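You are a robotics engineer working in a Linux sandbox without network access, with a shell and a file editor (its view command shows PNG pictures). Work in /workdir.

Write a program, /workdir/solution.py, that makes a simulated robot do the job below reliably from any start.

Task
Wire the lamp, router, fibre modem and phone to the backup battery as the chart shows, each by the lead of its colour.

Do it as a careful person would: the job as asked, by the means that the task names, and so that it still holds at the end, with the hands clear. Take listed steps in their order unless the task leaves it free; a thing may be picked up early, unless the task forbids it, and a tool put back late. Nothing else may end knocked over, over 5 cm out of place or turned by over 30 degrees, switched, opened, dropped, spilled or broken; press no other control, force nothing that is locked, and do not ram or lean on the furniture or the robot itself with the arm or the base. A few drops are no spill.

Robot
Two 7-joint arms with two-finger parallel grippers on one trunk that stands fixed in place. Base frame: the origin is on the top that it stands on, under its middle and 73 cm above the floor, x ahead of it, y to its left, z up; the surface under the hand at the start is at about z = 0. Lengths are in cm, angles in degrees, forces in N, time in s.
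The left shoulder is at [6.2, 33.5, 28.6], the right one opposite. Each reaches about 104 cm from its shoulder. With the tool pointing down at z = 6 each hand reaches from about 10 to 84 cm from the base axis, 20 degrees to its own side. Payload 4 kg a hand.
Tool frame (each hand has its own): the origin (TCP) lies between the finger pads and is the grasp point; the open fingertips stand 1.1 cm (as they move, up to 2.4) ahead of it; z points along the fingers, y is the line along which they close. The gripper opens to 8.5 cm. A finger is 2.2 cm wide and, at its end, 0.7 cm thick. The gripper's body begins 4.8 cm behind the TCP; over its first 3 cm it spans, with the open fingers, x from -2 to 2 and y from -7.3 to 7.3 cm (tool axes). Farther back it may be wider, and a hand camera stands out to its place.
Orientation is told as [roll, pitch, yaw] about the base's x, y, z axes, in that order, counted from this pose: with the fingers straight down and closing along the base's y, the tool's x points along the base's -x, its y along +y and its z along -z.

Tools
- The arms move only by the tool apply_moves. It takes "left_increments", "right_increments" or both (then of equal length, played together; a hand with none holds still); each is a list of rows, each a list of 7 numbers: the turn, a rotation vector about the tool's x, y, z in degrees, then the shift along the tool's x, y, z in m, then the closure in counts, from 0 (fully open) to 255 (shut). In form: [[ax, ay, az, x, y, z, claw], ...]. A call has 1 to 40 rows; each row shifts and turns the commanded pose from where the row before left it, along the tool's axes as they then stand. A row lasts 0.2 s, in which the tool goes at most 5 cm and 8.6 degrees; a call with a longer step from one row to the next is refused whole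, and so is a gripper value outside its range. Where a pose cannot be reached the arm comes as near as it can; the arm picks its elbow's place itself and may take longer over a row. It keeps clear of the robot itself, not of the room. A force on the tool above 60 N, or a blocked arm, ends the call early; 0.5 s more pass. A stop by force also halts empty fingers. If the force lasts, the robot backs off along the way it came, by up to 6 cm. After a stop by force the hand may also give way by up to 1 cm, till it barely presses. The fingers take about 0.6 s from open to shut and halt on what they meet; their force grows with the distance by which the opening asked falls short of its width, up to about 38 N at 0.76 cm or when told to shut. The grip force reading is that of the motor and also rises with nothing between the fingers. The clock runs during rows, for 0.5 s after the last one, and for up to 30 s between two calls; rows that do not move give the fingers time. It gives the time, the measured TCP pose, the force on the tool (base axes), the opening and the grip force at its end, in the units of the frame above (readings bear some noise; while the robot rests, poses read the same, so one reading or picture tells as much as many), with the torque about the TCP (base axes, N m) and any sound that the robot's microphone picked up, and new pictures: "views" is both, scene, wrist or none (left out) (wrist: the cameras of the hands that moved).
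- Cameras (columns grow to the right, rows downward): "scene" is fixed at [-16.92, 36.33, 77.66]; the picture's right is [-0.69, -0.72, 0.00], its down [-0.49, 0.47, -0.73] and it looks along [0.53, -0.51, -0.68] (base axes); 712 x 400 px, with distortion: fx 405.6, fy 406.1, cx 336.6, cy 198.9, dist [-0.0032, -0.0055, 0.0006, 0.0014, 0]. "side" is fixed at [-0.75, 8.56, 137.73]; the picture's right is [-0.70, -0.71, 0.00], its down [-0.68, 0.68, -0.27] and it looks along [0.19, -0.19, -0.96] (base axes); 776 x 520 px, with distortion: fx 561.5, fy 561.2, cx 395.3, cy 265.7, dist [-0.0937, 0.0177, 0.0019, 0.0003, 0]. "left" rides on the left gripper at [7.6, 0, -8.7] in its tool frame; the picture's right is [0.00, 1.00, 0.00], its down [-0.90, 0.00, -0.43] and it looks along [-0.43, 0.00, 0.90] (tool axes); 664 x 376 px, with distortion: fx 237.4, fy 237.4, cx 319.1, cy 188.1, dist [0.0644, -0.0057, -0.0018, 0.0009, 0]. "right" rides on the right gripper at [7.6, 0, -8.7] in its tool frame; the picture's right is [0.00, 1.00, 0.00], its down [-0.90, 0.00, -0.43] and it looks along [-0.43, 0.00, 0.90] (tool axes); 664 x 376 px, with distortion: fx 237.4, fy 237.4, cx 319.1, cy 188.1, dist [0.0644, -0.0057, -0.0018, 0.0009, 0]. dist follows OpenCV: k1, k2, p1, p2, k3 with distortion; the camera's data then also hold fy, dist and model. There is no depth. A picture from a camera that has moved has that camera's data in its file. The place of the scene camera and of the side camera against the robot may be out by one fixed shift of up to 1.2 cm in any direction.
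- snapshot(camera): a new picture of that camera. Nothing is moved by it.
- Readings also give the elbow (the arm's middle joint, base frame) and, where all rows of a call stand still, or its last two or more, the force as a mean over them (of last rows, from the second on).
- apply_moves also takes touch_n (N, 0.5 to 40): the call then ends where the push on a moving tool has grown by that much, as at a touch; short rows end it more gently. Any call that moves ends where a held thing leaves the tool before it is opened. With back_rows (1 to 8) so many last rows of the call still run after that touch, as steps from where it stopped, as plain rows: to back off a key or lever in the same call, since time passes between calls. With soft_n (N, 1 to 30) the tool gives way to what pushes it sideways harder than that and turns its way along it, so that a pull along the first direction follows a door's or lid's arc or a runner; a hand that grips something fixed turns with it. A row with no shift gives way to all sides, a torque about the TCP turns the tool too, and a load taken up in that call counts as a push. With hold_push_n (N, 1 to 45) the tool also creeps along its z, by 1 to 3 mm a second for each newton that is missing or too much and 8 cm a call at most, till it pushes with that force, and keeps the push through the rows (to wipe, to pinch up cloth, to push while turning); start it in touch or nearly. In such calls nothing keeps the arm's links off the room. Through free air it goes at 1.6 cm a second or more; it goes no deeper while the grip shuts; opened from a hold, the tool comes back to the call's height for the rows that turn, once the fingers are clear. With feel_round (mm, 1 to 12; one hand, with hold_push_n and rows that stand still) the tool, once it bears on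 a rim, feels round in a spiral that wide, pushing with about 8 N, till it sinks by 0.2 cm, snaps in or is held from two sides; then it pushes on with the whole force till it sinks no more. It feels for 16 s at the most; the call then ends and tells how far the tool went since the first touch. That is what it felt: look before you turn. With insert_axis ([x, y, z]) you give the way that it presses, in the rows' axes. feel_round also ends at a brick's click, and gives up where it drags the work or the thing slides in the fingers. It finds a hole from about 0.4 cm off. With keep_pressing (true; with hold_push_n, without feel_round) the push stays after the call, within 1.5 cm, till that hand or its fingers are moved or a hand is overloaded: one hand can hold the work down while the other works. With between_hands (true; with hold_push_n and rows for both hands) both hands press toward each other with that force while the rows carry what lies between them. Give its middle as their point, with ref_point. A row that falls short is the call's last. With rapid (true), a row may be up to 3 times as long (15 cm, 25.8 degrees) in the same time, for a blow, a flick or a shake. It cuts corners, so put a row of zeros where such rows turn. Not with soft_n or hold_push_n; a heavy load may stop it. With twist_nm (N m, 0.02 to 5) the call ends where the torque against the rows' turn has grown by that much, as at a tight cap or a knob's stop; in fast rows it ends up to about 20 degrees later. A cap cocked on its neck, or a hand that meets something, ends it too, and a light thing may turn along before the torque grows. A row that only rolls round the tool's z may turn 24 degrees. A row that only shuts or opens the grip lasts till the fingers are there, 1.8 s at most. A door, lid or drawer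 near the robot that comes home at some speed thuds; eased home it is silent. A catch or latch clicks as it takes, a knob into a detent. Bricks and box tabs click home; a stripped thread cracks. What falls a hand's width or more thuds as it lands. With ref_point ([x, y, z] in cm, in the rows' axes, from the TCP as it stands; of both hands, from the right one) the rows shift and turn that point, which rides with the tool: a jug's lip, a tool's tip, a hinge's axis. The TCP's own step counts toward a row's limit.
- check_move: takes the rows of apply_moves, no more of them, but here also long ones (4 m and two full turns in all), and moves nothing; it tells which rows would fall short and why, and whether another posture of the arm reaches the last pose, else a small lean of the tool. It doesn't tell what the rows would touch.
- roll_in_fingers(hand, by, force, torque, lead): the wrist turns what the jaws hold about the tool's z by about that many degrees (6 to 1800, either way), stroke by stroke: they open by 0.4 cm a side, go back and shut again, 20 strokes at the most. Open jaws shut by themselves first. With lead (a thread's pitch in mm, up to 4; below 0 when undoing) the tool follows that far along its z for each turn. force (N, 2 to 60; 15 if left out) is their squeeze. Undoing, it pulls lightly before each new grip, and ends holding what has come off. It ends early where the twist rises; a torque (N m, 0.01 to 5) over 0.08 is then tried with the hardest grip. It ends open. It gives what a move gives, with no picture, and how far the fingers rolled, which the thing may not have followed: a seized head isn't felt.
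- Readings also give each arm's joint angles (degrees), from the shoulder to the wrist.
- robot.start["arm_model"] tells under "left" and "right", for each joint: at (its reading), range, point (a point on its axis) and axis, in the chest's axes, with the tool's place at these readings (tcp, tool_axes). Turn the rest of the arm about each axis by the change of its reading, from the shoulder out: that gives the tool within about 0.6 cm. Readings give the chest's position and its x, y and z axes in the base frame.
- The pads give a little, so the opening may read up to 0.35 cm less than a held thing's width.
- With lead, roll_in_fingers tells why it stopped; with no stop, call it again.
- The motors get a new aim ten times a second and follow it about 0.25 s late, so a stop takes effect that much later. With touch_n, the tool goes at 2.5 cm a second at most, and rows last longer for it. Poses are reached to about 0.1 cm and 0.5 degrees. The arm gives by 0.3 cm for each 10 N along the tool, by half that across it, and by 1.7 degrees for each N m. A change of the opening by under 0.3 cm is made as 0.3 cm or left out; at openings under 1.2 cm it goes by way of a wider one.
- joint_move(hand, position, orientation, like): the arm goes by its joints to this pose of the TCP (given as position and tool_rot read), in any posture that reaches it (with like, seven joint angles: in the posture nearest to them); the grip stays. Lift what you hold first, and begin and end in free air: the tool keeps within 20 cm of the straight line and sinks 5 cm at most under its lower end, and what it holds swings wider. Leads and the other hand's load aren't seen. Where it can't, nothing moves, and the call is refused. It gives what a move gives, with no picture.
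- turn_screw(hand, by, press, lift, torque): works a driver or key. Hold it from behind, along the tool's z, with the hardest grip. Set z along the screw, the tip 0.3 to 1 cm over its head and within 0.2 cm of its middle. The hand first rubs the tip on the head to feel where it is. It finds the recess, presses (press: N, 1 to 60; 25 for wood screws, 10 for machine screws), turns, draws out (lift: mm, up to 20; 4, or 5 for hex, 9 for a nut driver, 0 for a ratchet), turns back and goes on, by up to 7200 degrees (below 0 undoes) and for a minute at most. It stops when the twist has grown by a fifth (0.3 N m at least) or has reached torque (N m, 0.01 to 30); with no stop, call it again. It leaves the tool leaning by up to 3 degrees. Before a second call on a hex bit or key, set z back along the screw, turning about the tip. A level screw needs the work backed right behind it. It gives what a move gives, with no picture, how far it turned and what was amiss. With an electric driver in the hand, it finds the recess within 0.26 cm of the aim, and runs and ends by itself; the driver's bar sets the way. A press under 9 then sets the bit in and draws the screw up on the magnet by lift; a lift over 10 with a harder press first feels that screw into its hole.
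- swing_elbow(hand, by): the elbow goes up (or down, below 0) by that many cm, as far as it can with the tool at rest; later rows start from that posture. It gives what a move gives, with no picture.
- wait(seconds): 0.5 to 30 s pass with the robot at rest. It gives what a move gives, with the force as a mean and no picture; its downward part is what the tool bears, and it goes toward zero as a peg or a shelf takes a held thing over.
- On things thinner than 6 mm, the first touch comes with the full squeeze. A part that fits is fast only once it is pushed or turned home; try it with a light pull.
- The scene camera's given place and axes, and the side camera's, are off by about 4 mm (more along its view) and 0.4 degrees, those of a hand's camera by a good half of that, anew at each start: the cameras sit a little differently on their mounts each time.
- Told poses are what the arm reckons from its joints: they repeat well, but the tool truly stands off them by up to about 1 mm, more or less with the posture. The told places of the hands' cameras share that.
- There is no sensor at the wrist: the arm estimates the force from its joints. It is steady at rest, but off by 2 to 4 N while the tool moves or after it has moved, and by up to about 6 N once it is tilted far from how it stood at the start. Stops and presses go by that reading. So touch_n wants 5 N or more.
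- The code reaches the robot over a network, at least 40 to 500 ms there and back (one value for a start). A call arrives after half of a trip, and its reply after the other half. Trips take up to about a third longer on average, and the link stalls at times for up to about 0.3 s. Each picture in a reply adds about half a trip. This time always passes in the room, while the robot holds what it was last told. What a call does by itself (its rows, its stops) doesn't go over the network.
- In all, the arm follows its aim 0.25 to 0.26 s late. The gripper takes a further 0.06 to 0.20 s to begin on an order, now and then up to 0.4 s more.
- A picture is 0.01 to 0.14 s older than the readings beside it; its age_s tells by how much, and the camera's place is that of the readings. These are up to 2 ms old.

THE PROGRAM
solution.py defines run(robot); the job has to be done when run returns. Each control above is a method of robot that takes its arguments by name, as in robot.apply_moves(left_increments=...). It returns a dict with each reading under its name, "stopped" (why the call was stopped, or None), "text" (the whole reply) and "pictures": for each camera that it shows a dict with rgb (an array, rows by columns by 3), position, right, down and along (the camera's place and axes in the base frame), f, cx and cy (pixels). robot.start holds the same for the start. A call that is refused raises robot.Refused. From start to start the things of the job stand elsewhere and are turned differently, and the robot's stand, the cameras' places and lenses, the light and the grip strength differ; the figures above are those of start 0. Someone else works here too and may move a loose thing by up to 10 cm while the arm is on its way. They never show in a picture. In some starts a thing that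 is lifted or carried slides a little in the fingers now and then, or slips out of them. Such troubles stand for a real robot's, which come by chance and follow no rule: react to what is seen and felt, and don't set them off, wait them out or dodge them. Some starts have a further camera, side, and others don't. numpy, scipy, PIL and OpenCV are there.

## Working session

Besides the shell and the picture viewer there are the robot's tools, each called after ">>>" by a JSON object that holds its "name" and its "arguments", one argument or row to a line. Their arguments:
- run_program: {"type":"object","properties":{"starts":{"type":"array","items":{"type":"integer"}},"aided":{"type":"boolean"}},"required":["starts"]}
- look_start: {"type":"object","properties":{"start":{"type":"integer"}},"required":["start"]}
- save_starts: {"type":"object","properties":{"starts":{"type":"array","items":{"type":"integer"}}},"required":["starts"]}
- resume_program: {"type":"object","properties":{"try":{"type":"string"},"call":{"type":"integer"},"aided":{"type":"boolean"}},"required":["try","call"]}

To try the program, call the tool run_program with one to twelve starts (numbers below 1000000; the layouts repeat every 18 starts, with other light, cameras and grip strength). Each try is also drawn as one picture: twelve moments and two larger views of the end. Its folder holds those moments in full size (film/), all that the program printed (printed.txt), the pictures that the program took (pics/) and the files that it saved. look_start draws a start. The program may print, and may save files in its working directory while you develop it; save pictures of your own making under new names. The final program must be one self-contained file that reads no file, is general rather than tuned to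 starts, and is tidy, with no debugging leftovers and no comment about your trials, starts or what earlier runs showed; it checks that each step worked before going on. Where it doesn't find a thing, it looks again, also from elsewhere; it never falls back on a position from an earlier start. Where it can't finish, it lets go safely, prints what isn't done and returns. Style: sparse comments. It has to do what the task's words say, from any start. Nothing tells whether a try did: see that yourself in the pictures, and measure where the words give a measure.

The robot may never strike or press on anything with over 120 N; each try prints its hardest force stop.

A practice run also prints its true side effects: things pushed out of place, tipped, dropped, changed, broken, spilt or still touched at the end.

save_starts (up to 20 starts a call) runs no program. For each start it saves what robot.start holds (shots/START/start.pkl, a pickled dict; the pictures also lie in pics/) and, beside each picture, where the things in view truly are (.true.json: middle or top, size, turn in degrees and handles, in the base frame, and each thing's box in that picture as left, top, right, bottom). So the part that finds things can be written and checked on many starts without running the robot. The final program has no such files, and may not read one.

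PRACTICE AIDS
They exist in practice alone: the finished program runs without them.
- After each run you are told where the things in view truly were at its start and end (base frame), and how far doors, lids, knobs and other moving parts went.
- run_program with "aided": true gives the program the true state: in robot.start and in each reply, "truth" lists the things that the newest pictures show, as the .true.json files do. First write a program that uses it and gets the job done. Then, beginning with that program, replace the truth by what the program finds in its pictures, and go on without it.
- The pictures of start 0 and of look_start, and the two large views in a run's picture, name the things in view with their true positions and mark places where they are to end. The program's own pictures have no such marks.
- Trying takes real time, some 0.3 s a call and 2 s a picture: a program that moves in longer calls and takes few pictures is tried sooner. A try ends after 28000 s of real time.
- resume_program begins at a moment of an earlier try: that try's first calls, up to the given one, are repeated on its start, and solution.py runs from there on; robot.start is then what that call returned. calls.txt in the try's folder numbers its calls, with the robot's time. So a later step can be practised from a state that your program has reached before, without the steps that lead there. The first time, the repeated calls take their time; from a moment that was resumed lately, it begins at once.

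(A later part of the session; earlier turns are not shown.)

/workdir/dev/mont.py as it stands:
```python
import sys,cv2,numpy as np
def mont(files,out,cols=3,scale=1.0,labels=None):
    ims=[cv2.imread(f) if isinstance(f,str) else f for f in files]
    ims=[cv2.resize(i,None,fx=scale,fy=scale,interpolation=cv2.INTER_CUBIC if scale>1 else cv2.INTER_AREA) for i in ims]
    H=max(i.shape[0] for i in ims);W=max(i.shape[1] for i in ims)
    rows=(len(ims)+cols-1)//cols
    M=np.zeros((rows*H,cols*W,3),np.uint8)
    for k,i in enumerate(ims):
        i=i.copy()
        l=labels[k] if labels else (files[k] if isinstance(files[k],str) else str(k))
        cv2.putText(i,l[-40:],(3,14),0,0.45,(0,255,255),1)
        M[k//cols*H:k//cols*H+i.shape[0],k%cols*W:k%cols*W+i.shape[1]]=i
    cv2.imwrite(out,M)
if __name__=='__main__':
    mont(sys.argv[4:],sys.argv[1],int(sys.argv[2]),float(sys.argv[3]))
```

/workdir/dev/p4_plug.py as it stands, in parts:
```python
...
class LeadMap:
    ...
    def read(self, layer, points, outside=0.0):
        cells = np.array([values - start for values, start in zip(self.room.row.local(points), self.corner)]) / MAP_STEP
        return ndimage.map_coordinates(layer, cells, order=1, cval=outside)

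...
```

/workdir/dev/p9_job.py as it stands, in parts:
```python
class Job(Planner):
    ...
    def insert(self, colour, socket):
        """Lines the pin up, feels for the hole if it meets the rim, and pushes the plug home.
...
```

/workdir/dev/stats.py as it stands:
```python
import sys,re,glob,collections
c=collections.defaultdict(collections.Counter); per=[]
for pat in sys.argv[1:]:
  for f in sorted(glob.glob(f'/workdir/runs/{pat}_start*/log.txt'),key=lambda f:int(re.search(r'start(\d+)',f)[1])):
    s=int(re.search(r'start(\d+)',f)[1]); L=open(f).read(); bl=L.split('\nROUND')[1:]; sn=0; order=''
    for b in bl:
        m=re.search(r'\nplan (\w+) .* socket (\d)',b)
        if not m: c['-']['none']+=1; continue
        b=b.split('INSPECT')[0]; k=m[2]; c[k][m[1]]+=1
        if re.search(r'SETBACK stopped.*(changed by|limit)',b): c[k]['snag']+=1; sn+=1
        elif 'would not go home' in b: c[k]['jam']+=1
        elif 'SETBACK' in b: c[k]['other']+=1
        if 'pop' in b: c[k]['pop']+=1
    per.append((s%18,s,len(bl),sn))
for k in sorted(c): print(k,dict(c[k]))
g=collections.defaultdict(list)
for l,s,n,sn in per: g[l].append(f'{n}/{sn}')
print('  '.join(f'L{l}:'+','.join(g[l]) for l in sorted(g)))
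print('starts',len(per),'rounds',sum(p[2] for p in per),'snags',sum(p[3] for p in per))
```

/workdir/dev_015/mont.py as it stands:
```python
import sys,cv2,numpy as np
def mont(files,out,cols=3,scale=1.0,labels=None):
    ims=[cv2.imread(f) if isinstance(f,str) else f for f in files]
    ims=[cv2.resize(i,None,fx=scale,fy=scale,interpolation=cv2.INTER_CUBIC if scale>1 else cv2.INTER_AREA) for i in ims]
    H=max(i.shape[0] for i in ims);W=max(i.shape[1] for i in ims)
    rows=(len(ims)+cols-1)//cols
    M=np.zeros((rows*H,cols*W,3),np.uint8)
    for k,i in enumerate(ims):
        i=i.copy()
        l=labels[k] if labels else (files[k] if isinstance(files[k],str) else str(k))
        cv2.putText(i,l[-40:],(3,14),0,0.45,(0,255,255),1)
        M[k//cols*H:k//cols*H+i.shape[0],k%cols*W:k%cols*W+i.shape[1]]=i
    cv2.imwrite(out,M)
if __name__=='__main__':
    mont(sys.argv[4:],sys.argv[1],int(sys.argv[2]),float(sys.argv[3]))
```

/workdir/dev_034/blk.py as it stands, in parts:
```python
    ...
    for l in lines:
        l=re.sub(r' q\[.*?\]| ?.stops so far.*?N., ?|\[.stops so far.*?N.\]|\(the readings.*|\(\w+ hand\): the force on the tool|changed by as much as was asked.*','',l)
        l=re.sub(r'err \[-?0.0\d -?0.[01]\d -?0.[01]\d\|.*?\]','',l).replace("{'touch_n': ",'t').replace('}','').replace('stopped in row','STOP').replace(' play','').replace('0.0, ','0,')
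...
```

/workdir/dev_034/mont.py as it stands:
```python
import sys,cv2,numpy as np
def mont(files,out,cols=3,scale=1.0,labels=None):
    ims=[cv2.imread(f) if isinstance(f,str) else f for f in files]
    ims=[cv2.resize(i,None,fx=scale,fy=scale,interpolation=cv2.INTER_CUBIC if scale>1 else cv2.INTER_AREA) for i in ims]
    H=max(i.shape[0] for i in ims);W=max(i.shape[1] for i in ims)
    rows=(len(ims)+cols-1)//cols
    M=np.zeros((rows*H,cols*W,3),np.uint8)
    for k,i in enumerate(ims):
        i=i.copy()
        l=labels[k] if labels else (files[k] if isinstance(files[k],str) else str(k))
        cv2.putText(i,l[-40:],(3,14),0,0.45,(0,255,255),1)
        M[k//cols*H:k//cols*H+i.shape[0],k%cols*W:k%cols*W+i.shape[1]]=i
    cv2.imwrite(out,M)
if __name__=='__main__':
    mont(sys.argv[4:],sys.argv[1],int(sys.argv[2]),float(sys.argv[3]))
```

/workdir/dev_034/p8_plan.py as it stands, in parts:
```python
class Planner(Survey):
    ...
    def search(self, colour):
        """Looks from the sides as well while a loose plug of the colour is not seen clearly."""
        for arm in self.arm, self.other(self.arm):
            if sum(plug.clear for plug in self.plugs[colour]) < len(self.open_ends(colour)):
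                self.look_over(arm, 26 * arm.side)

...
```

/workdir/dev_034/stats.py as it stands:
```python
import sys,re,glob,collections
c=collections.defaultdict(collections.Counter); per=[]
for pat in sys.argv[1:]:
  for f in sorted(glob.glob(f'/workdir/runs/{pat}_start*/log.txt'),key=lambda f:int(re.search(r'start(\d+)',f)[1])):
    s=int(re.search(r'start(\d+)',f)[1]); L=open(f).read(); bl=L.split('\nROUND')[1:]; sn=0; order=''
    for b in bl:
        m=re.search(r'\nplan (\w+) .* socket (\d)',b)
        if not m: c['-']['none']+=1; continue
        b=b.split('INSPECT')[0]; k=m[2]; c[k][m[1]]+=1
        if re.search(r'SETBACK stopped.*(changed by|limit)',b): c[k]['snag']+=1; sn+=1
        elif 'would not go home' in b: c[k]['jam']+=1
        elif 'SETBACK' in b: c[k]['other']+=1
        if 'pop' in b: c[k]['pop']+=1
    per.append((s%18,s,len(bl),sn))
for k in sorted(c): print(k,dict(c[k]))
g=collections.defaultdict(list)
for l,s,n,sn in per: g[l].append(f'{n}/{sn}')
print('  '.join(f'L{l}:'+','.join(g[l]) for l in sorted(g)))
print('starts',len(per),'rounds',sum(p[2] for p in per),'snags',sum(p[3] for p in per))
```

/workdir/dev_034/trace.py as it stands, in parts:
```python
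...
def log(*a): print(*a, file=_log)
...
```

>>> {"name": "run_program", "arguments": {
  "starts": [126,144,128,121,117,135,127,122,125,129,118,115]
}}

```text
start 126: the program ran to its end; ended at 1337 s after 530 calls; force stops 0; side effects: none; picture: runs/037_start126/film.png
truly, at the start (base frame, cm): yellow lead middle [24.5, -41.9, 0.4]; yellow plug middle [30.6, -25.7, 0.8], turned -118.0 degrees; yellow plug middle [34.7, -29.6, 0.8], turned -106.0 degrees; red lead middle [29.3, 6.4, 0.3]; red plug middle [27.3, -10.1, 0.8], turned 94.0 degrees; red plug middle [32.5, -10.0, 0.8], turned 84.0 degrees; blue lead middle [35.7, 12.7, 0.3]; blue plug middle [31.0, -2.9, 0.8], turned -147.0 degrees; blue plug middle [36.1, -3.9, 0.8], turned 68.0 degrees; green lead middle [24.2, -33.9, 0.3]; green plug middle [14.6, -20.1, 0.8], turned 146.0 degrees; green plug middle [19.3, -18.0, 0.8], turned 171.0 degrees
truly, at the end (base frame, cm): yellow lead middle [32.1, 1.0, 2.1]; yellow plug middle [40.0, 24.5, 3.5], turned 7.0 degrees; yellow plug middle [40.0, -20.0, 3.5], turned -53.0 degrees; red lead middle [24.6, -0.3, 1.2]; red plug middle [40.0, -10.0, 3.5], turned -133.0 degrees; red plug middle [40.0, 9.0, 3.5], turned -169.0 degrees; blue lead middle [31.6, -11.1, 1.8]; blue plug middle [40.0, -33.5, 3.5], turned -79.0 degrees; blue plug middle [40.0, -5.0, 3.5], turned 143.0 degrees; green lead middle [32.0, -24.8, 1.6]; green plug middle [40.0, -15.0, 3.5], turned 21.0 degrees; green plug middle [40.0, -48.5, 3.5], turned -103.0 degrees
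All four leads are plugged in.

start 144: the program ran to its end; ended at 2091 s after 843 calls; force stops 0; side effects: none; picture: runs/037_start144/film.png
truly, at the start (base frame, cm): yellow lead middle [24.5, -41.9, 0.4]; yellow plug middle [30.6, -25.7, 0.8], turned -118.0 degrees; yellow plug middle [34.7, -29.6, 0.8], turned -106.0 degrees; red lead middle [29.3, 6.4, 0.3]; red plug middle [27.3, -10.1, 0.8], turned 94.0 degrees; red plug middle [32.5, -10.0, 0.8], turned 84.0 degrees; blue lead middle [35.7, 12.7, 0.3]; blue plug middle [31.0, -2.9, 0.8], turned -147.0 degrees; blue plug middle [36.1, -3.9, 0.8], turned 68.0 degrees; green lead middle [24.2, -33.9, 0.3]; green plug middle [14.6, -20.1, 0.8], turned 146.0 degrees; green plug middle [19.3, -18.0, 0.8], turned 171.0 degrees
truly, at the end (base frame, cm): yellow lead middle [30.7, -1.3, 1.9]; yellow plug middle [40.0, 24.5, 3.5], turned 6.0 degrees; yellow plug middle [40.0, -20.0, 3.5], turned 44.0 degrees; red lead middle [28.4, -0.9, 2.0]; red plug middle [40.0, -10.0, 3.5], turned 18.0 degrees; red plug middle [40.0, 9.0, 3.5], turned 81.0 degrees; blue lead middle [33.1, -14.3, 2.2]; blue plug middle [40.0, -33.5, 3.5], turned 65.0 degrees; blue plug middle [40.0, -5.0, 3.5], turned 135.0 degrees; green lead middle [31.5, -26.3, 2.0]; green plug middle [40.0, -15.0, 3.5], turned -105.0 degrees; green plug middle [40.0, -48.5, 3.5], turned 70.0 degrees
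All four leads are plugged in.

start 128: the program ran to its end; ended at 1097 s after 463 calls; force stops 0; side effects: none; picture: runs/037_start128/film.png
truly, at the start (base frame, cm): yellow lead middle [27.0, -26.1, 0.3]; yellow plug middle [31.8, -10.1, 0.8], turned -5.0 degrees; yellow plug middle [36.5, -12.3, 0.8], turned -7.0 degrees; red lead middle [21.3, 16.8, 0.3]; red plug middle [19.0, 0.2, 0.8], turned 93.0 degrees; red plug middle [24.2, 0.3, 0.8], turned 90.0 degrees; blue lead middle [38.4, 25.3, 0.3]; blue plug middle [36.7, 9.8, 0.8], turned 85.0 degrees; blue plug middle [41.8, 8.6, 0.8], turned 89.0 degrees; green lead middle [20.3, -41.7, 0.3]; green plug middle [21.5, -25.0, 0.8], turned 49.0 degrees; green plug middle [26.6, -26.2, 0.8], turned 92.0 degrees
truly, at the end (base frame, cm): yellow lead middle [37.2, 3.1, 2.1]; yellow plug middle [45.0, 29.5, 3.5], turned -14.0 degrees; yellow plug middle [45.0, -15.0, 3.5], turned -59.0 degrees; red lead middle [29.2, 5.5, 1.1]; red plug middle [45.0, -5.0, 3.5], turned -138.0 degrees; red plug middle [45.0, 14.0, 3.5], turned -169.0 degrees; blue lead middle [34.8, -13.3, 1.7]; blue plug middle [45.0, -28.5, 3.5], turned -114.0 degrees; blue plug middle [45.0, 0.0, 3.5], turned 128.0 degrees; green lead middle [31.7, -27.9, 1.2]; green plug middle [45.0, -10.0, 3.5], turned -3.0 degrees; green plug middle [45.0, -43.5, 3.5], turned -28.0 degrees
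All four leads are plugged in.

start 121: the program ran to its end; ended at 893 s after 369 calls; force stops 0; side effects: none; picture: runs/037_start121/film.png
truly, at the start (base frame, cm): yellow lead middle [33.8, -28.1, 0.4]; yellow plug middle [32.8, -11.5, 0.8], turned 165.0 degrees; yellow plug middle [37.9, -12.0, 0.8], turned 89.0 degrees; red lead middle [14.8, 10.1, 0.3]; red plug middle [20.0, -5.8, 0.8], turned 119.0 degrees; red plug middle [24.6, -3.4, 0.8], turned 116.0 degrees; blue lead middle [25.8, 23.4, 0.3]; blue plug middle [32.5, 8.1, 0.8], turned 145.0 degrees; blue plug middle [36.8, 10.9, 0.8], turned 140.0 degrees; green lead middle [30.0, -31.6, 0.4]; green plug middle [21.5, -16.8, 0.8], turned 137.0 degrees; green plug middle [25.1, -16.3, 0.8], turned -118.0 degrees
truly, at the end (base frame, cm): yellow lead middle [31.1, 4.2, 2.1]; yellow plug middle [40.0, 29.5, 3.5], turned -48.0 degrees; yellow plug middle [39.9, -15.0, 3.4], turned 34.0 degrees; red lead middle [24.2, 5.5, 1.1]; red plug middle [40.0, -5.0, 3.5], turned -168.0 degrees; red plug middle [40.0, 14.0, 3.5], turned -171.0 degrees; blue lead middle [30.6, -12.6, 2.3]; blue plug middle [40.0, -28.5, 3.5], turned -164.0 degrees; blue plug middle [40.0, 0.0, 3.5], turned 120.0 degrees; green lead middle [35.9, -22.3, 1.5]; green plug middle [40.0, -43.5, 3.5], turned 32.0 degrees; green plug middle [40.0, -10.0, 3.5], turned -90.0 degrees
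All four leads are plugged in.

start 117: the program ran to its end; ended at 1242 s after 512 calls; force stops 0; side effects: none; picture: runs/037_start117/film.png
truly, at the start (base frame, cm): yellow lead middle [27.6, -37.8, 0.3]; yellow plug middle [32.6, -20.9, 0.8], turned 47.0 degrees; yellow plug middle [36.6, -25.5, 0.8], turned -171.0 degrees; red lead middle [34.5, 5.2, 0.3]; red plug middle [36.4, -6.2, 0.8], turned 41.0 degrees; red plug middle [40.6, -9.2, 0.8], turned 66.0 degrees; blue lead middle [39.4, 21.9, 0.3]; blue plug middle [35.8, 7.0, 0.8], turned 59.0 degrees; blue plug middle [40.5, 4.8, 0.8], turned 81.0 degrees; green lead middle [24.9, -38.1, 0.5]; green plug middle [23.1, -21.5, 0.8], turned 52.0 degrees; green plug middle [28.3, -21.9, 0.8], turned -88.0 degrees
truly, at the end (base frame, cm): yellow lead middle [33.7, 7.0, 1.4]; yellow plug middle [45.0, 29.5, 3.5], turned 2.0 degrees; yellow plug middle [45.0, -15.0, 3.5], turned -18.0 degrees; red lead middle [30.3, 1.4, 1.1]; red plug middle [45.0, -5.0, 3.5], turned -50.0 degrees; red plug middle [45.0, 14.0, 3.5], turned -145.0 degrees; blue lead middle [33.2, -16.0, 1.9]; blue plug middle [45.0, -28.5, 3.5], turned 166.0 degrees; blue plug middle [45.0, 0.0, 3.5], turned -136.0 degrees; green lead middle [36.1, -27.8, 1.9]; green plug middle [45.0, -10.0, 3.5], turned 38.0 degrees; green plug middle [45.0, -43.5, 3.5], turned -173.0 degrees
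All four leads are plugged in.

start 135: the program ran to its end; ended at 1059 s after 426 calls; force stops 0; side effects: none; picture: runs/037_start135/film.png
truly, at the start (base frame, cm): yellow lead middle [27.6, -37.8, 0.3]; yellow plug middle [32.6, -20.9, 0.8], turned 47.0 degrees; yellow plug middle [36.6, -25.5, 0.8], turned -171.0 degrees; red lead middle [34.5, 5.2, 0.3]; red plug middle [36.4, -6.2, 0.8], turned 41.0 degrees; red plug middle [40.6, -9.2, 0.8], turned 66.0 degrees; blue lead middle [39.4, 21.9, 0.3]; blue plug middle [35.8, 7.0, 0.8], turned 59.0 degrees; blue plug middle [40.5, 4.8, 0.8], turned 81.0 degrees; green lead middle [24.9, -38.1, 0.5]; green plug middle [23.1, -21.5, 0.8], turned 52.0 degrees; green plug middle [28.3, -21.9, 0.8], turned -88.0 degrees
truly, at the end (base frame, cm): yellow lead middle [33.7, 7.1, 1.3]; yellow plug middle [45.0, 29.5, 3.5], turned 6.0 degrees; yellow plug middle [45.0, -15.0, 3.5], turned -5.0 degrees; red lead middle [30.3, 1.4, 1.1]; red plug middle [45.0, -5.0, 3.5], turned -134.0 degrees; red plug middle [45.0, 14.0, 3.5], turned -163.0 degrees; blue lead middle [33.2, -15.5, 2.6]; blue plug middle [45.0, -28.5, 3.5], turned 79.0 degrees; blue plug middle [45.0, 0.0, 3.5], turned 113.0 degrees; green lead middle [36.2, -27.5, 2.1]; green plug middle [45.0, -10.0, 3.5], turned 42.0 degrees; green plug middle [45.0, -43.5, 3.5], turned 7.0 degrees
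All four leads are plugged in.

start 127: the program ran to its end; ended at 1142 s after 443 calls; force stops 1, the hardest at 87 N; side effects: none; picture: runs/037_start127/film.png
truly, at the start (base frame, cm): yellow lead middle [26.5, -38.5, 0.4]; yellow plug middle [31.0, -21.8, 0.8], turned -108.0 degrees; yellow plug middle [35.1, -25.0, 0.8], turned -97.0 degrees; red lead middle [26.9, 13.4, 0.3]; red plug middle [19.1, -1.2, 0.8], turned 132.0 degrees; red plug middle [23.9, -3.1, 0.8], turned 84.0 degrees; blue lead middle [30.6, 27.0, 0.4]; blue plug middle [31.3, 10.5, 0.8], turned -67.0 degrees; blue plug middle [36.4, 11.2, 0.8], turned 106.0 degrees; green lead middle [25.7, -35.3, 0.4]; green plug middle [20.6, -19.6, 0.8], turned 146.0 degrees; green plug middle [25.8, -18.6, 0.8], turned 152.0 degrees
truly, at the end (base frame, cm): yellow lead middle [29.5, 5.3, 1.6]; yellow plug middle [40.0, 29.5, 3.5], turned 59.0 degrees; yellow plug middle [39.9, -15.0, 3.4], turned -8.0 degrees; red lead middle [25.6, 6.0, 1.1]; red plug middle [40.0, -5.0, 3.5], turned -154.0 degrees; red plug middle [40.0, 14.0, 3.5], turned -126.0 degrees; blue lead middle [30.4, -11.9, 1.9]; blue plug middle [40.0, -28.5, 3.5], turned 163.0 degrees; blue plug middle [40.0, 0.0, 3.5], turned 85.0 degrees; green lead middle [28.4, -26.7, 1.4]; green plug middle [40.0, -43.5, 3.5], turned -29.0 degrees; green plug middle [40.0, -10.0, 3.5], turned 44.0 degrees
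All four leads are plugged in.

start 122: the program ran to its end; ended at 2061 s after 797 calls; force stops 0; side effects: none; picture: runs/037_start122/film.png
truly, at the start (base frame, cm): yellow lead middle [28.4, -43.1, 0.3]; yellow plug middle [27.2, -26.5, 0.8], turned 113.0 degrees; yellow plug middle [32.4, -26.9, 0.8], turned 77.0 degrees; red lead middle [30.6, 3.9, 0.4]; red plug middle [19.5, -8.6, 0.8], turned -118.0 degrees; red plug middle [24.1, -11.4, 0.8], turned -126.0 degrees; blue lead middle [27.2, -0.3, 0.3]; blue plug middle [32.6, -16.1, 0.8], turned 114.0 degrees; blue plug middle [37.2, -13.6, 0.8], turned 98.0 degrees; green lead middle [15.1, -43.8, 0.3]; green plug middle [16.1, -27.1, 0.8], turned 54.0 degrees; green plug middle [21.2, -28.2, 0.8], turned 74.0 degrees
truly, at the end (base frame, cm): yellow lead middle [28.9, 0.8, 1.6]; yellow plug middle [40.0, 24.5, 3.5], turned 24.0 degrees; yellow plug middle [39.9, -20.0, 3.4], turned -15.0 degrees; red lead middle [24.5, 0.2, 1.2]; red plug middle [40.0, -10.0, 3.5], turned -168.0 degrees; red plug middle [40.0, 9.0, 3.5], turned -151.0 degrees; blue lead middle [28.6, -13.8, 1.5]; blue plug middle [40.0, -33.5, 3.5], turned -150.0 degrees; blue plug middle [40.0, -5.0, 3.5], turned 117.0 degrees; green lead middle [35.5, -28.1, 2.5]; green plug middle [40.0, -15.0, 3.5], turned 147.0 degrees; green plug middle [40.0, -48.5, 3.5], turned 90.0 degrees
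All four leads are plugged in.

start 125: the program ran to its end; ended at 1192 s after 441 calls; force stops 0; side effects: none; picture: runs/037_start125/film.png
truly, at the start (base frame, cm): yellow lead middle [39.1, -40.8, 0.3]; yellow plug middle [33.5, -26.4, 0.8], turned 143.0 degrees; yellow plug middle [37.9, -23.7, 0.8], turned 110.0 degrees; red lead middle [31.5, 9.3, 0.3]; red plug middle [23.5, -6.3, 0.8], turned 100.0 degrees; red plug middle [29.0, -6.3, 0.8], turned -138.0 degrees; blue lead middle [39.7, 17.5, 0.3]; blue plug middle [34.8, 2.6, 0.8], turned -103.0 degrees; blue plug middle [38.6, -0.1, 0.8], turned 81.0 degrees; green lead middle [24.9, -35.7, 0.3]; green plug middle [19.2, -20.0, 0.8], turned 77.0 degrees; green plug middle [24.3, -19.0, 0.8], turned 97.0 degrees
truly, at the end (base frame, cm): yellow lead middle [36.7, 3.6, 2.0]; yellow plug middle [45.0, 29.5, 3.5], turned 11.0 degrees; yellow plug middle [45.0, -15.0, 3.5], turned -34.0 degrees; red lead middle [33.9, -1.4, 1.9]; red plug middle [45.0, -5.0, 3.5], turned 176.0 degrees; red plug middle [45.0, 14.0, 3.5], turned -156.0 degrees; blue lead middle [35.2, -6.8, 2.0]; blue plug middle [45.0, -28.5, 3.5], turned -158.0 degrees; blue plug middle [45.0, 0.0, 3.5], turned 174.0 degrees; green lead middle [37.1, -23.0, 2.4]; green plug middle [45.0, -10.0, 3.5], turned -1.0 degrees; green plug middle [45.0, -43.5, 3.5], turned 38.0 degrees
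All four leads are plugged in.

start 129: the program ran to its end; ended at 1247 s after 464 calls; force stops 0; side effects: none; picture: runs/037_start129/film.png
truly, at the start (base frame, cm): yellow lead middle [33.0, -29.0, 0.3]; yellow plug middle [36.6, -12.6, 0.8], turned 159.0 degrees; yellow plug middle [41.4, -14.6, 0.8], turned 65.0 degrees; red lead middle [22.7, 27.1, 0.3]; red plug middle [26.0, 10.7, 0.8], turned 112.0 degrees; red plug middle [30.9, 12.5, 0.8], turned 109.0 degrees; blue lead middle [36.6, 12.6, 0.3]; blue plug middle [28.3, -0.8, 0.8], turned 60.0 degrees; blue plug middle [32.4, -4.0, 0.8], turned 63.0 degrees; green lead middle [27.0, -40.6, 0.4]; green plug middle [20.9, -24.6, 0.8], turned 94.0 degrees; green plug middle [25.6, -24.5, 0.8], turned -78.0 degrees
truly, at the end (base frame, cm): yellow lead middle [34.9, 4.7, 1.7]; yellow plug middle [45.0, 29.5, 3.5], turned 27.0 degrees; yellow plug middle [45.0, -15.0, 3.5], turned 55.0 degrees; red lead middle [29.2, 5.7, 1.1]; red plug middle [45.0, -5.0, 3.5], turned -136.0 degrees; red plug middle [45.0, 14.0, 3.5], turned -150.0 degrees; blue lead middle [35.1, -12.3, 1.4]; blue plug middle [45.0, -28.5, 3.5], turned -97.0 degrees; blue plug middle [45.0, 0.0, 3.5], turned -120.0 degrees; green lead middle [31.0, -27.0, 1.2]; green plug middle [45.0, -10.0, 3.5], turned 22.0 degrees; green plug middle [45.0, -43.5, 3.5], turned 24.0 degrees
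All four leads are plugged in.

start 118: the program ran to its end; ended at 903 s after 391 calls; force stops 0; side effects: none; picture: runs/037_start118/film.png
truly, at the start (base frame, cm): yellow lead middle [30.7, -25.9, 0.3]; yellow plug middle [32.5, -9.3, 0.8], turned 69.0 degrees; yellow plug middle [37.5, -10.7, 0.8], turned 82.0 degrees; red lead middle [20.1, 16.0, 0.3]; red plug middle [24.5, -0.1, 0.8], turned 116.0 degrees; red plug middle [29.2, 2.0, 0.8], turned 113.0 degrees; blue lead middle [39.1, 16.3, 0.3]; blue plug middle [34.6, 1.6, 0.8], turned 70.0 degrees; blue plug middle [39.2, -0.8, 0.8], turned 77.0 degrees; green lead middle [19.1, -40.9, 0.3]; green plug middle [24.3, -25.0, 0.8], turned 45.0 degrees; green plug middle [28.9, -27.4, 0.8], turned -116.0 degrees
truly, at the end (base frame, cm): yellow lead middle [35.1, 4.4, 1.9]; yellow plug middle [45.0, 29.5, 3.5], turned -6.0 degrees; yellow plug middle [45.0, -15.0, 3.5], turned 7.0 degrees; red lead middle [29.2, 5.4, 1.0]; red plug middle [45.0, -5.0, 3.5], turned -162.0 degrees; red plug middle [45.0, 14.0, 3.5], turned -171.0 degrees; blue lead middle [32.6, -10.2, 1.5]; blue plug middle [45.0, -28.5, 3.5], turned -179.0 degrees; blue plug middle [45.0, 0.0, 3.5], turned 173.0 degrees; green lead middle [30.9, -27.0, 1.2]; green plug middle [45.0, -10.0, 3.5], turned 10.0 degrees; green plug middle [45.0, -43.5, 3.5], turned -27.0 degrees
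All four leads are plugged in.

start 115: the program ran to its end; ended at 1002 s after 379 calls; force stops 0; side effects: none; picture: runs/037_start115/film.png
truly, at the start (base frame, cm): yellow lead middle [38.3, -34.5, 0.3]; yellow plug middle [33.1, -18.7, 0.8], turned 135.0 degrees; yellow plug middle [38.3, -17.8, 0.8], turned 91.0 degrees; red lead middle [11.7, 4.8, 0.3]; red plug middle [20.1, -9.7, 0.8], turned 131.0 degrees; red plug middle [24.1, -6.4, 0.8], turned 128.0 degrees; blue lead middle [36.9, 17.2, 0.3]; blue plug middle [30.7, 1.7, 0.8], turned 100.0 degrees; blue plug middle [35.8, 0.5, 0.8], turned 95.0 degrees; green lead middle [29.4, -22.1, 0.3]; green plug middle [33.0, -7.6, 0.8], turned 78.0 degrees; green plug middle [38.2, -7.8, 0.8], turned 62.0 degrees
truly, at the end (base frame, cm): yellow lead middle [37.0, 3.7, 2.1]; yellow plug middle [45.0, 29.5, 3.5], turned 16.0 degrees; yellow plug middle [45.0, -15.0, 3.5], turned 28.0 degrees; red lead middle [29.2, 5.3, 1.1]; red plug middle [45.0, -5.0, 3.5], turned -152.0 degrees; red plug middle [45.0, 14.0, 3.5], turned 161.0 degrees; blue lead middle [30.2, -13.0, 1.1]; blue plug middle [45.0, -28.5, 3.5], turned -167.0 degrees; blue plug middle [45.0, 0.0, 3.5], turned -160.0 degrees; green lead middle [36.8, -22.0, 2.4]; green plug middle [45.0, -10.0, 3.5], turned -90.0 degrees; green plug middle [45.0, -43.5, 3.5], turned 56.0 degrees
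All four leads are plugged in.
```

```bash
cd /workdir; python3 dev/stats.py 037; python3 dev/rep.py 037 -b | cut -c1-420; grep -n -B9 -A3 "stops so far: 1" runs/037_start127/log.txt | head -16 | sed -E 's/q\[[^]]*\]//' | cut -c1-330
```

```text
0 {'direct': 12}
1 {'direct': 13, 'snag': 1, 'tug': 1}
2 {'tug': 3, 'direct': 16, 'move': 4, 'other': 6, 'snag': 1}
3 {'direct': 12}
4 {'direct': 15, 'snag': 2, 'other': 1}
5 {'direct': 12, 'move': 2}
6 {'direct': 18, 'snag': 1, 'tug': 4, 'other': 8, 'move': 4}
7 {'direct': 21, 'tug': 8, 'jam': 3, 'other': 4, 'move': 9, 'snag': 4}
9 {'tug_other': 8, 'snag': 1}
L0:14/2,26/2  L1:11/0  L2:12/3  L3:12/0  L7:9/0  L9:14/1,11/0  L10:9/1  L13:8/0  L14:25/0  L17:11/1
starts 12 rounds 162 snags 10
== start 115 L 7 [] t 1002 All four leads are plugged in.
Y3 B0 P40:.19* R5 Y4 G7 
5 G2 tug L (34,-3,46) l0
G2 B6 R1 
== start 117 L 9 [] t 1242 All four leads are plugged in.
B0 P40:.05* 
1 R5 move R (41,-9,-126) l-15
R5 Y3 Y4 G2 
6 G9 tug_other L (29,-1,-67) l0

7 G7 tug L (34,-11,94) l0

8 G7 direct R (27,-6,81) l11 P28:-.47 P40:-.32 P40:-.17 !! the green plug would not go home  S-1.23f0.00
G7 
10 B6 direct R (36,5,-71) l11 !! SNAG row 9

11 B6 tug L (34,-15,6) l0T
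B6 R1 
== start 118 L 10 [] t 903 All four leads are plugged in.
B0 Y3 R5 Y4 G7 G2 B6 
7 R1 direct R (31,-0,-45) l11^ !! SNAG row 9
R1 
== start 121 L 13 [] t 893 All four leads are plugged in.
Y3 B0 R5 Y4 G7 G2 B6 P28:-.35 P40:.14* R1 
== start 122 L 14 [] t 2061 All four leads are plugged in.
B0 Y3 R5 Y4 
4 G7 direct R (26,-9,81) l11^ !! the green plug slid in the fingers 

5 G7 direct R (33,-51,-27) l11 z0.96 p7 P40:.60 P40:.63 !! the green plug would not go home  S-1.23f0.00

6 G7 move R (29,-50,-24) l0 z0.94 p6

7 G7 move R (32,-46,-12) l0 z0.95 p6

8 G7 move R (31,-42,0) l0

9 G7 direct R (32,-37,25) l8b14 z0.94 p12 P40:.60 P40:.63 !! the green plug would not go home  S-1.23f0.00

10 G2 move L (10,-23,-158) l30
G2 
12 B6 direct R (33,-16,-66) l8^ !! a finger met something beside the blue plug  !! shake off

13 B6 direct R (33,-16,296) l8^ !! a finger met something beside the blue plug  !! shake off

14 B6 move R (33,-16,-58) l0^ z0.84 p-6 !! a finger met something beside the blue plug 

15 B6 move R (33,-16,297) l0T^ z0.86 p-6 !! a finger met something beside the blue plug 

16 B6 tug L (31,-12,-66) l0
B6 R1 
19 G7 tug R (28,-45,-90) l30b14T

20 G7 move R (23,-40,-45) l-15

21 G7 move R (28,-37,-21) l-15 z0.98 p0

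22 G7 move R (28,-43,-25) l0b24T

23 G7 tug L (27,-38,-56) l-15T 10.9s
G7 
== start 125 L 17 [] t 1192 All four leads are plugged in.
B0 Y3 R5 Y4 
4 G7 direct R (32,-6,83) l11^ !! SNAG row 4
G7 G2 
7 B6 move L (34,2,-87) l30b-14
B6 
9 R1 tug R (28,-14,3) l0
R1 
== start 126 L 0 [] t 1336 All four leads are plugged in.
B0 Y3 R5 
3 Y4 direct L (31,-23,-142) l8b7 z0.92 p-8 !! SNAG row 8
Y4 
5 G2 tug L (12,-12,48) l-15 !! a finger met something beside the green plug 

6 G7 tug R (34,-6,176) l0T
G2 G7 
9 B6 tug R (29,4,-69) l0 !! the fingers did not close on the blue lead alone 

10 B9 tug_other R (35,-8,180) l0T !! SNAG row 3

11 B6 direct R (31,-8,92) l8^ z0.91 p26 !! the blue plug is not held with its pin ahead 
B6 R1 
== start 127 L 1 [] t 1142 All four leads are plugged in.
B0 Y3 R5 
3 Y4 direct L (31,-21,-120) l8 z1.03 p-4 !! the yellow plug is not held with its pin ahead 
Y4 G7 G2 
7 B6 direct L (34,11,2) l11^ !! the fingers did not close on the blue lead alone 

8 B6 direct L (35,11,-5) l11^ !! the blue plug slid in the fingers 
B6 R1 
== start 128 L 2 [] t 1097 All four leads are plugged in.
B0 Y3 R5 Y4 
4 G7 direct R (31,-3,75) l11^ <thud> !! stopped in row 3 (right hand): the held thing left the tool; the commanded pose is now the measured one 

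5 G7 direct R (37,-8,57) l11 !! SNAG row 4

6 G7 direct R (39,-14,46) l11^ !! SNAG row 3

7 G7 direct R (39,-15,49) l11^ !! SNAG row 3
G7 G2 B6 R1 
== start 129 L 3 [] t 1247 All four leads are plugged in.
Y3 B0 R5 Y4 
4 G7 tug L (22,-28,101) l0 !! the fingers did not close on the green lead alone 

5 G7 move L (22,-24,12) l0T^ !! the green plug is not where it was 

6 G7 tug L (24,-28,114) l0
G7 
8 G2 move L (23,-29,93) l0
G2 B6 R1 
== start 135 L 9 [] t 1059 All four leads are plugged in.

0 R5 move L (41,-9,-126) l-15
B0 P40:.45* R5 Y3 Y4 G2 
6 G9 tug_other L (29,-1,-68) l0

7 G7 tug L (34,-11,96) l0
G7 B6 P28:-.42 P40:.01* R1 
== start 144 L 0 [] t 2091 All four leads are plugged in.
B0 Y3 R5 
3 Y4 direct L (32,-23,31) l11^ !! SNAG row 9
Y4 
5 G2 direct L (21,0,126) l11^ !! SNAG row 7

6 G9 tug_other L (24,1,-103) l0

7 G9 tug_other R (24,3,-121) l0

8 G2 move R (25,-5,-78) l30b14^ !! the green plug is not where it was 

9 G2 move R (25,-4,107) l30b-14T^ !! the green plug is not where it was 

10 G9 tug_other L (27,-1,-96) l30

11 G2 direct L (25,-4,109) l11^ z0.60 p21 !! a finger met something beside the green plug 

12 G2 direct L (25,-4,120) l11^ z0.88 p19 !! a finger met something beside the green plug 

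13 B6 tug L (30,21,-172) l0T

14 B6 move R (39,-1,33) l-15b-24T
B6 P28:-.50 P40:.02* R1 
17 G9 tug_other R (21,-1,-85) l0

18 G2 direct L (24,-5,110) l11^ !! a finger met something beside the green plug 

19 G9 tug_other L (21,2,-72) l0

20 G7 tug L (31,-14,106) l0T

21 G7 move L (21,-15,45) l0 z1.02 p1

22 G7 move L (18,-9,66) l0 z0.99 p3
G7 
24 G2 tug L (24,-15,88) l15T
G2 
395-high Plug([34.1, 11.47, 0.8, 0.0, 0.0, -6.16] f0.87 s0.02) [0.04 0.15] bw-0.79
396-   t706 l play [31.82 1.29 10.43|-0 -11 2] err [0.10 0.02 -0.01|0.0 0.2 0.0] F [-1.1 0.8 -0.7] w3.41   
397-   look left 43 [ 31.86   1.3   10.42  -0.02 -10.83   1.67]
398-   t709 l play [31.53 11.28 13.43|-0 -11 2] err [0.10 -0.01 0.05|-0.1 -0.1 -0.1] F [0.3 0.0 -0.9] w3.41   
399-   t712 l play [32.78 11.61 6.58|0 -11 -6] err [0.01 -0.08 -0.03|0.0 -0.1 -0.1] F [0.3 -0.4 1.2] w3.41  {'touch_n': 10} 
400-   look left 44 [ 32.79  11.58   6.57   0.   -11.04  -6.22]
401-low Plug([34.07, 11.46, 0.8, 0.0, 0.0, -5.6] f0.92 s0.05) free Plug([34.11, 11.47, 0.75, 1.11, -1.4, -5.54] f0.92 s0.05)
402-   t714 l play [32.95 11.57 5.60|0 -11 -6] err [-0.05 0.01 -0.04|0.0 -0.1 -0.1] F [0.4 -1.1 -0.1] w3.41  {'touch_n': 10} 
403-   t716 l play [33.42 11.52 3.15|0 -11 -6] err [0.21 0.10 0.15|0.3 -0.4 -0.0] F [2.8 0.4 5.9] w3.41  {'touch_n': 8} 
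404:   t719 l play [33.42 11.52 3.15|0 -11 -6] err [0.25 -0.03 1.29|0.2 -0.4 0.2] F [1.3 0.1 8.5] w0.33   ['stops so far: 1, the hardest at 87 N', 'stopped in row 1 (left hand): the force on the tool passed its limit at 87 N (the readings are from after the stop); the commanded pose is now the measured one']
405-SETBACK the fingers did not close on the blue lead alone 
406:   t721 l play [33.67 11.49 4.44|0 -11 -5] err [-0.03 0.05 0.10|0.1 0.0 0.0] F [0.0 0.2 -0.3] w2.0   ['stops so far: 1, the hardest at 87 N']
407:   t724 l play [33.18 11.53 9.89|0 -11 -5] err [0.00 0.14 -0.11|0.1 0.0 0.0] F [-0.9 0.5 -1.3] w2.0  {'touch_n': 14} ['stops so far: 1, the hardest at 87 N']
408-ROUND
409:   t726 l play [33.18 11.53 12.00|0 -11 -5] err [-0.03 0.10 -0.14|0.1 0.0 0.0] F [-1.1 -0.2 -0.2] w2.0  {'touch_n': 14} ['stops so far: 1, the hardest at 87 N']
410:   t736 l play [28.47 -3.55 28.00|0 14 -0] err [-0.14 0.01 -0.07|0.1 -0.1 -0.3] F [-0.4 -0.2 -0.8] w2.0  {'touch_n': 14} ['stops so far: 1, the hardest at 87 N']
```

```bash
cd /workdir; grep -n "# DEV" dev/p*.py | grep -v -E "^\S+\s+log\(" | cut -c1-200; grep -h -A1 "stops so far: 1" runs/0[23]*/log.txt | grep "passed its limit" | sed -E 's/q\[[^]]*\]//; s/\(the readings.*//' | cut -c1-260; grep -l "passed its limit" runs/0*/log.txt; python3 - <<'E'
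import sys,glob; sys.path.insert(0,'/workdir/dev')
from mont import mont
import cv2
run='037_start127'
L=open(f'runs/{run}/log.txt').read().split('\n')
pics=[p for p in sorted(glob.glob(f'runs/{run}/pics/*.png')) if '/000_' not in p]
n=sum(l.startswith('   look') for l in L[:403])
fs=pics[n-3:n]+pics[n+2:n+5]
mont([cv2.imread(f)[20:300,130:510] for f in fs],'view/a.png',3,1.3,fs)
E
```

```text
dev/p1_core.py:212:        self.shots = 0  # DEV
dev/p1_core.py:262:        trace(self, 'play', poses[-1], reply, options)  # DEV
dev/p1_core.py:295:        self.shots += 1  # DEV
dev/p1_core.py:320:        trace(self, 'joint', pose, reply, like.round())  # DEV
dev/p4_plug.py:28:    def __repr__(self):  # DEV
dev/p4_plug.py:29:        return f'Plug({self.pose.round(2).tolist()} f{self.filled:.2f} s{self.spilt:.2f})'  # DEV
dev/p9_job.py:238:            t0 = time.process_time()  # DEV
   t719 l play [33.42 11.52 3.15|0 -11 -6] err [0.25 -0.03 1.29|0.2 -0.4 0.2] F [1.3 0.1 8.5] w0.33   ['stops so far: 1, the hardest at 87 N', 'stopped in row 1 (left hand): the force on the tool passed its limit at 87 N 
runs/008_start0/log.txt
runs/009_start3/log.txt
runs/010_start0/log.txt
runs/010_start13/log.txt
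runs/010_start3/log.txt
runs/012_start0/log.txt
runs/012_start13/log.txt
runs/015_start29/log.txt
runs/016_start41/log.txt
runs/018_start52/log.txt
runs/018_start53/log.txt
runs/018_start59/log.txt
runs/037_start127/log.txt
```

View /workdir/view/a.png

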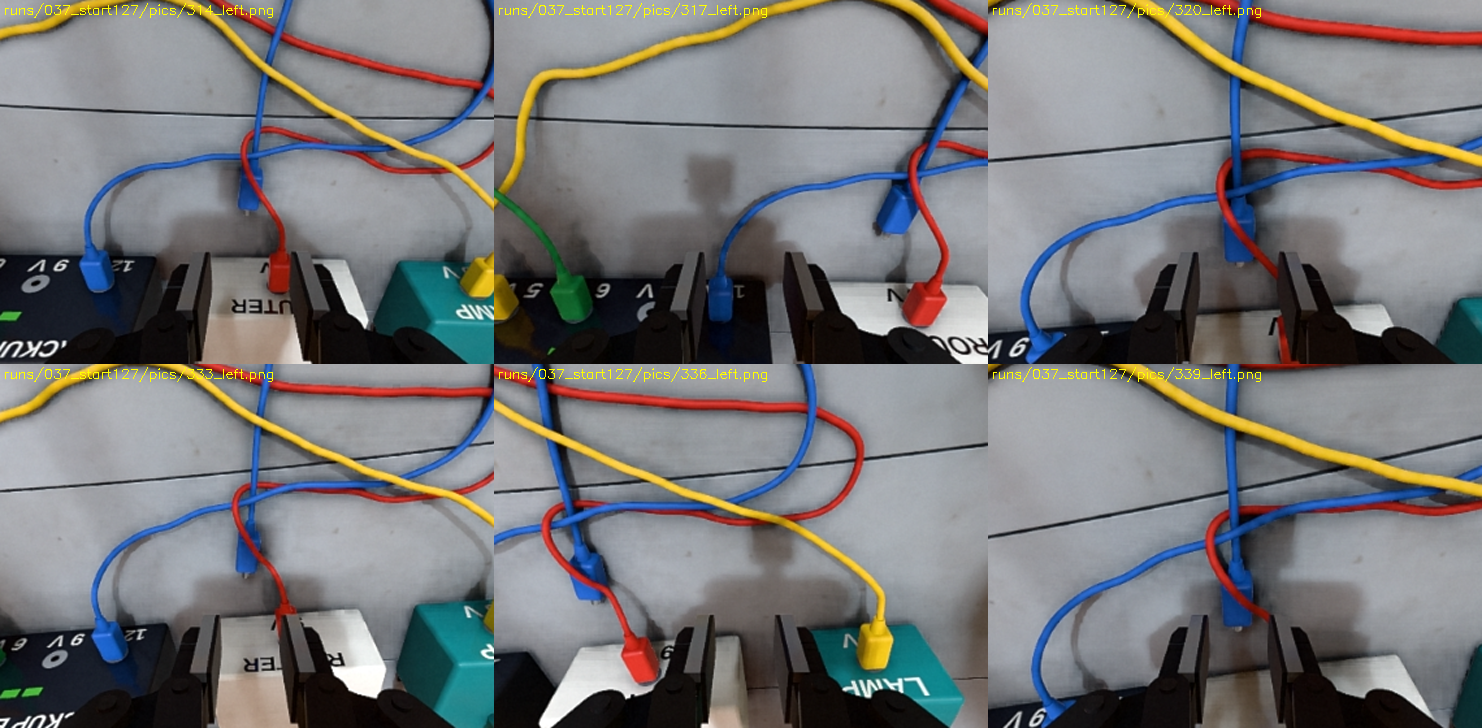

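```bash
cd /workdir; python3 - <<'E'
import re,glob,numpy as np
rows=[]
def F(l): return np.array(re.search(r' F \[([^\]]*)\]',l)[1].split(),float)
def err(l): return np.array(re.search(r'err \[([^|]*)\|',l)[1].split(),float)
for f in sorted(glob.glob('runs/0[23]*_start*/log.txt')):
    if int(f[5:8])<23: continue
    L=open(f).read().split('\n'); kind=None; crowd=None
    for i,l in enumerate(L):
        if l.startswith('plan'): kind=l.split()[1]; crowd=None
        if l.startswith('INSPECT'): kind='insp'; crowd=None
        if l.startswith('high'): crowd=re.search(r'\) \[([^\]]*)\]',l)[1]
        if "{'touch_n': 8}" in l and L[i+1].startswith('   t') and 'touch_n' not in L[i+1] and L[i-1].startswith('   t'):
            nxt=' '.join(x for x in L[i+2:i+9] if x.startswith('SETBACK'))[:50]
            rows.append((kind,F(l)[2],F(l)[2]-F(L[i-1])[2],np.linalg.norm(F(l)-F(L[i-1])),err(l)[2],F(L[i+1])[2],err(L[i+1])[2],'stopped' in l,crowd,nxt,f[5:17],i))
for k in 'direct','move','tug','tug_other','insp':
    r=[x for x in rows if x[0]==k]; print(k,len(r),'Fz',np.percentile([x[1] for x in r],[0,5,50,95,99,100]).round(1),'dFz',np.percentile([x[2] for x in r],[0,5,50,95,99,100]).round(1),'after',np.percentile([x[5] for x in r],[0,5,50,95,99,100]).round(1))
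for x in rows:
    if x[2]>3.0 or x[5]>15 or x[7]: print(*[round(v,2) if isinstance(v,float) else v for v in x])
E
```

```text
direct 443 Fz [-3.3 -1.4  0.6  2.9  4.2  7. ] dFz [-3.2 -1.7  0.   2.1  4.1  6. ] after [-3.1 -1.2  0.9  4.2  7.  27.7]
move 44 Fz [-2.1 -1.8  0.8  2.9  4.1  4.5] dFz [-3.1 -1.7  0.3  2.5  3.6  4.4] after [-2.2 -1.1  1.2  4.3  4.6  4.8]
tug 43 Fz [-2.1 -1.4  0.8  6.1  6.9  7.3] dFz [-1.3 -1.2  0.7  5.8  6.5  6.8] after [-2.  -1.9  0.7  4.3  8.1  8.8]
tug_other 12 Fz [-2.5 -1.7  1.2  2.4  2.6  2.6] dFz [-3.7 -2.2  0.3  1.8  2.   2. ] after [-2.6 -2.4  0.4  2.6  3.3  3.5]
insp 377 Fz [-3.2 -1.4  0.6  2.7  3.8  4.2] dFz [-2.4 -1.7  0.2  2.   2.8  3.6] after [-3.8 -1.4  0.7  2.6  3.5  4. ]
tug 6.2 6.1 6.14 0.33 4.5 0.34 False None  025_start36/ 82
tug 5.4 5.9 6.43 0.2 -0.2 0.02 False None  031_start58/ 376
tug 3.4 5.2 5.24 0.25 -0.7 0.08 False None  031_start67/ 216
direct 3.3 3.3 4.04 0.08 -2.5 0.06 False 0.21 0.   SETBACK stopped in row 2 (left hand): the force on 031_start67/ 338
move 4.5 4.4 4.46 0.21 4.4 0.15 False 0.17 0.   SETBACK stopped in row 16 (right hand): the held t 031_start72/ 819
direct 0.1 -2.0 2.34 -0.02 27.7 1.11 False 0.18 0.   SETBACK the fingers did not close on the green lea 031_start77/ 220
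direct 7.0 4.7 5.25 0.23 8.5 0.21 False 0.4  0.04 SETBACK stopped in row 7 (right hand): the force o 031_start90/ 451
direct 2.1 5.1 5.43 0.08 4.5 0.16 False 0.21 0.11  032_start67/ 361
insp 3.3 3.6 3.66 -0.02 3.5 0.0 False None  032_start77/ 471
tug 1.7 4.1 4.16 -0.03 0.8 -0.04 False None  032_start99/ 530
tug 6.4 6.8 7.01 0.28 7.2 0.3 False None  032_start99/ 552
insp 1.2 3.3 3.69 -0.05 0.9 -0.05 False None  033_start75/ 417
insp 1.2 3.4 4.22 -0.03 2.1 -0.02 False None  033_start75/ 429
direct 4.2 4.7 4.95 0.13 5.7 0.24 False 0.12 0.    035_start108 65
insp 3.7 3.6 3.65 0.15 2.7 0.12 False None  035_start108 155
direct -1.7 0.5 2.22 0.26 -0.7 0.07 True 0. 0. SETBACK stopped in row 8 (left hand): the force on 037_start126 227
tug 7.3 4.8 4.97 0.24 8.8 0.26 False None SETBACK the fingers did not close on the blue lead 037_start126 501
direct 5.9 6.0 6.63 0.15 8.5 1.29 False 0.04 0.15 SETBACK the fingers did not close on the blue lead 037_start127 402
direct 5.0 5.7 5.76 0.23 5.5 0.16 False 0.06 0.15  037_start127 429
```

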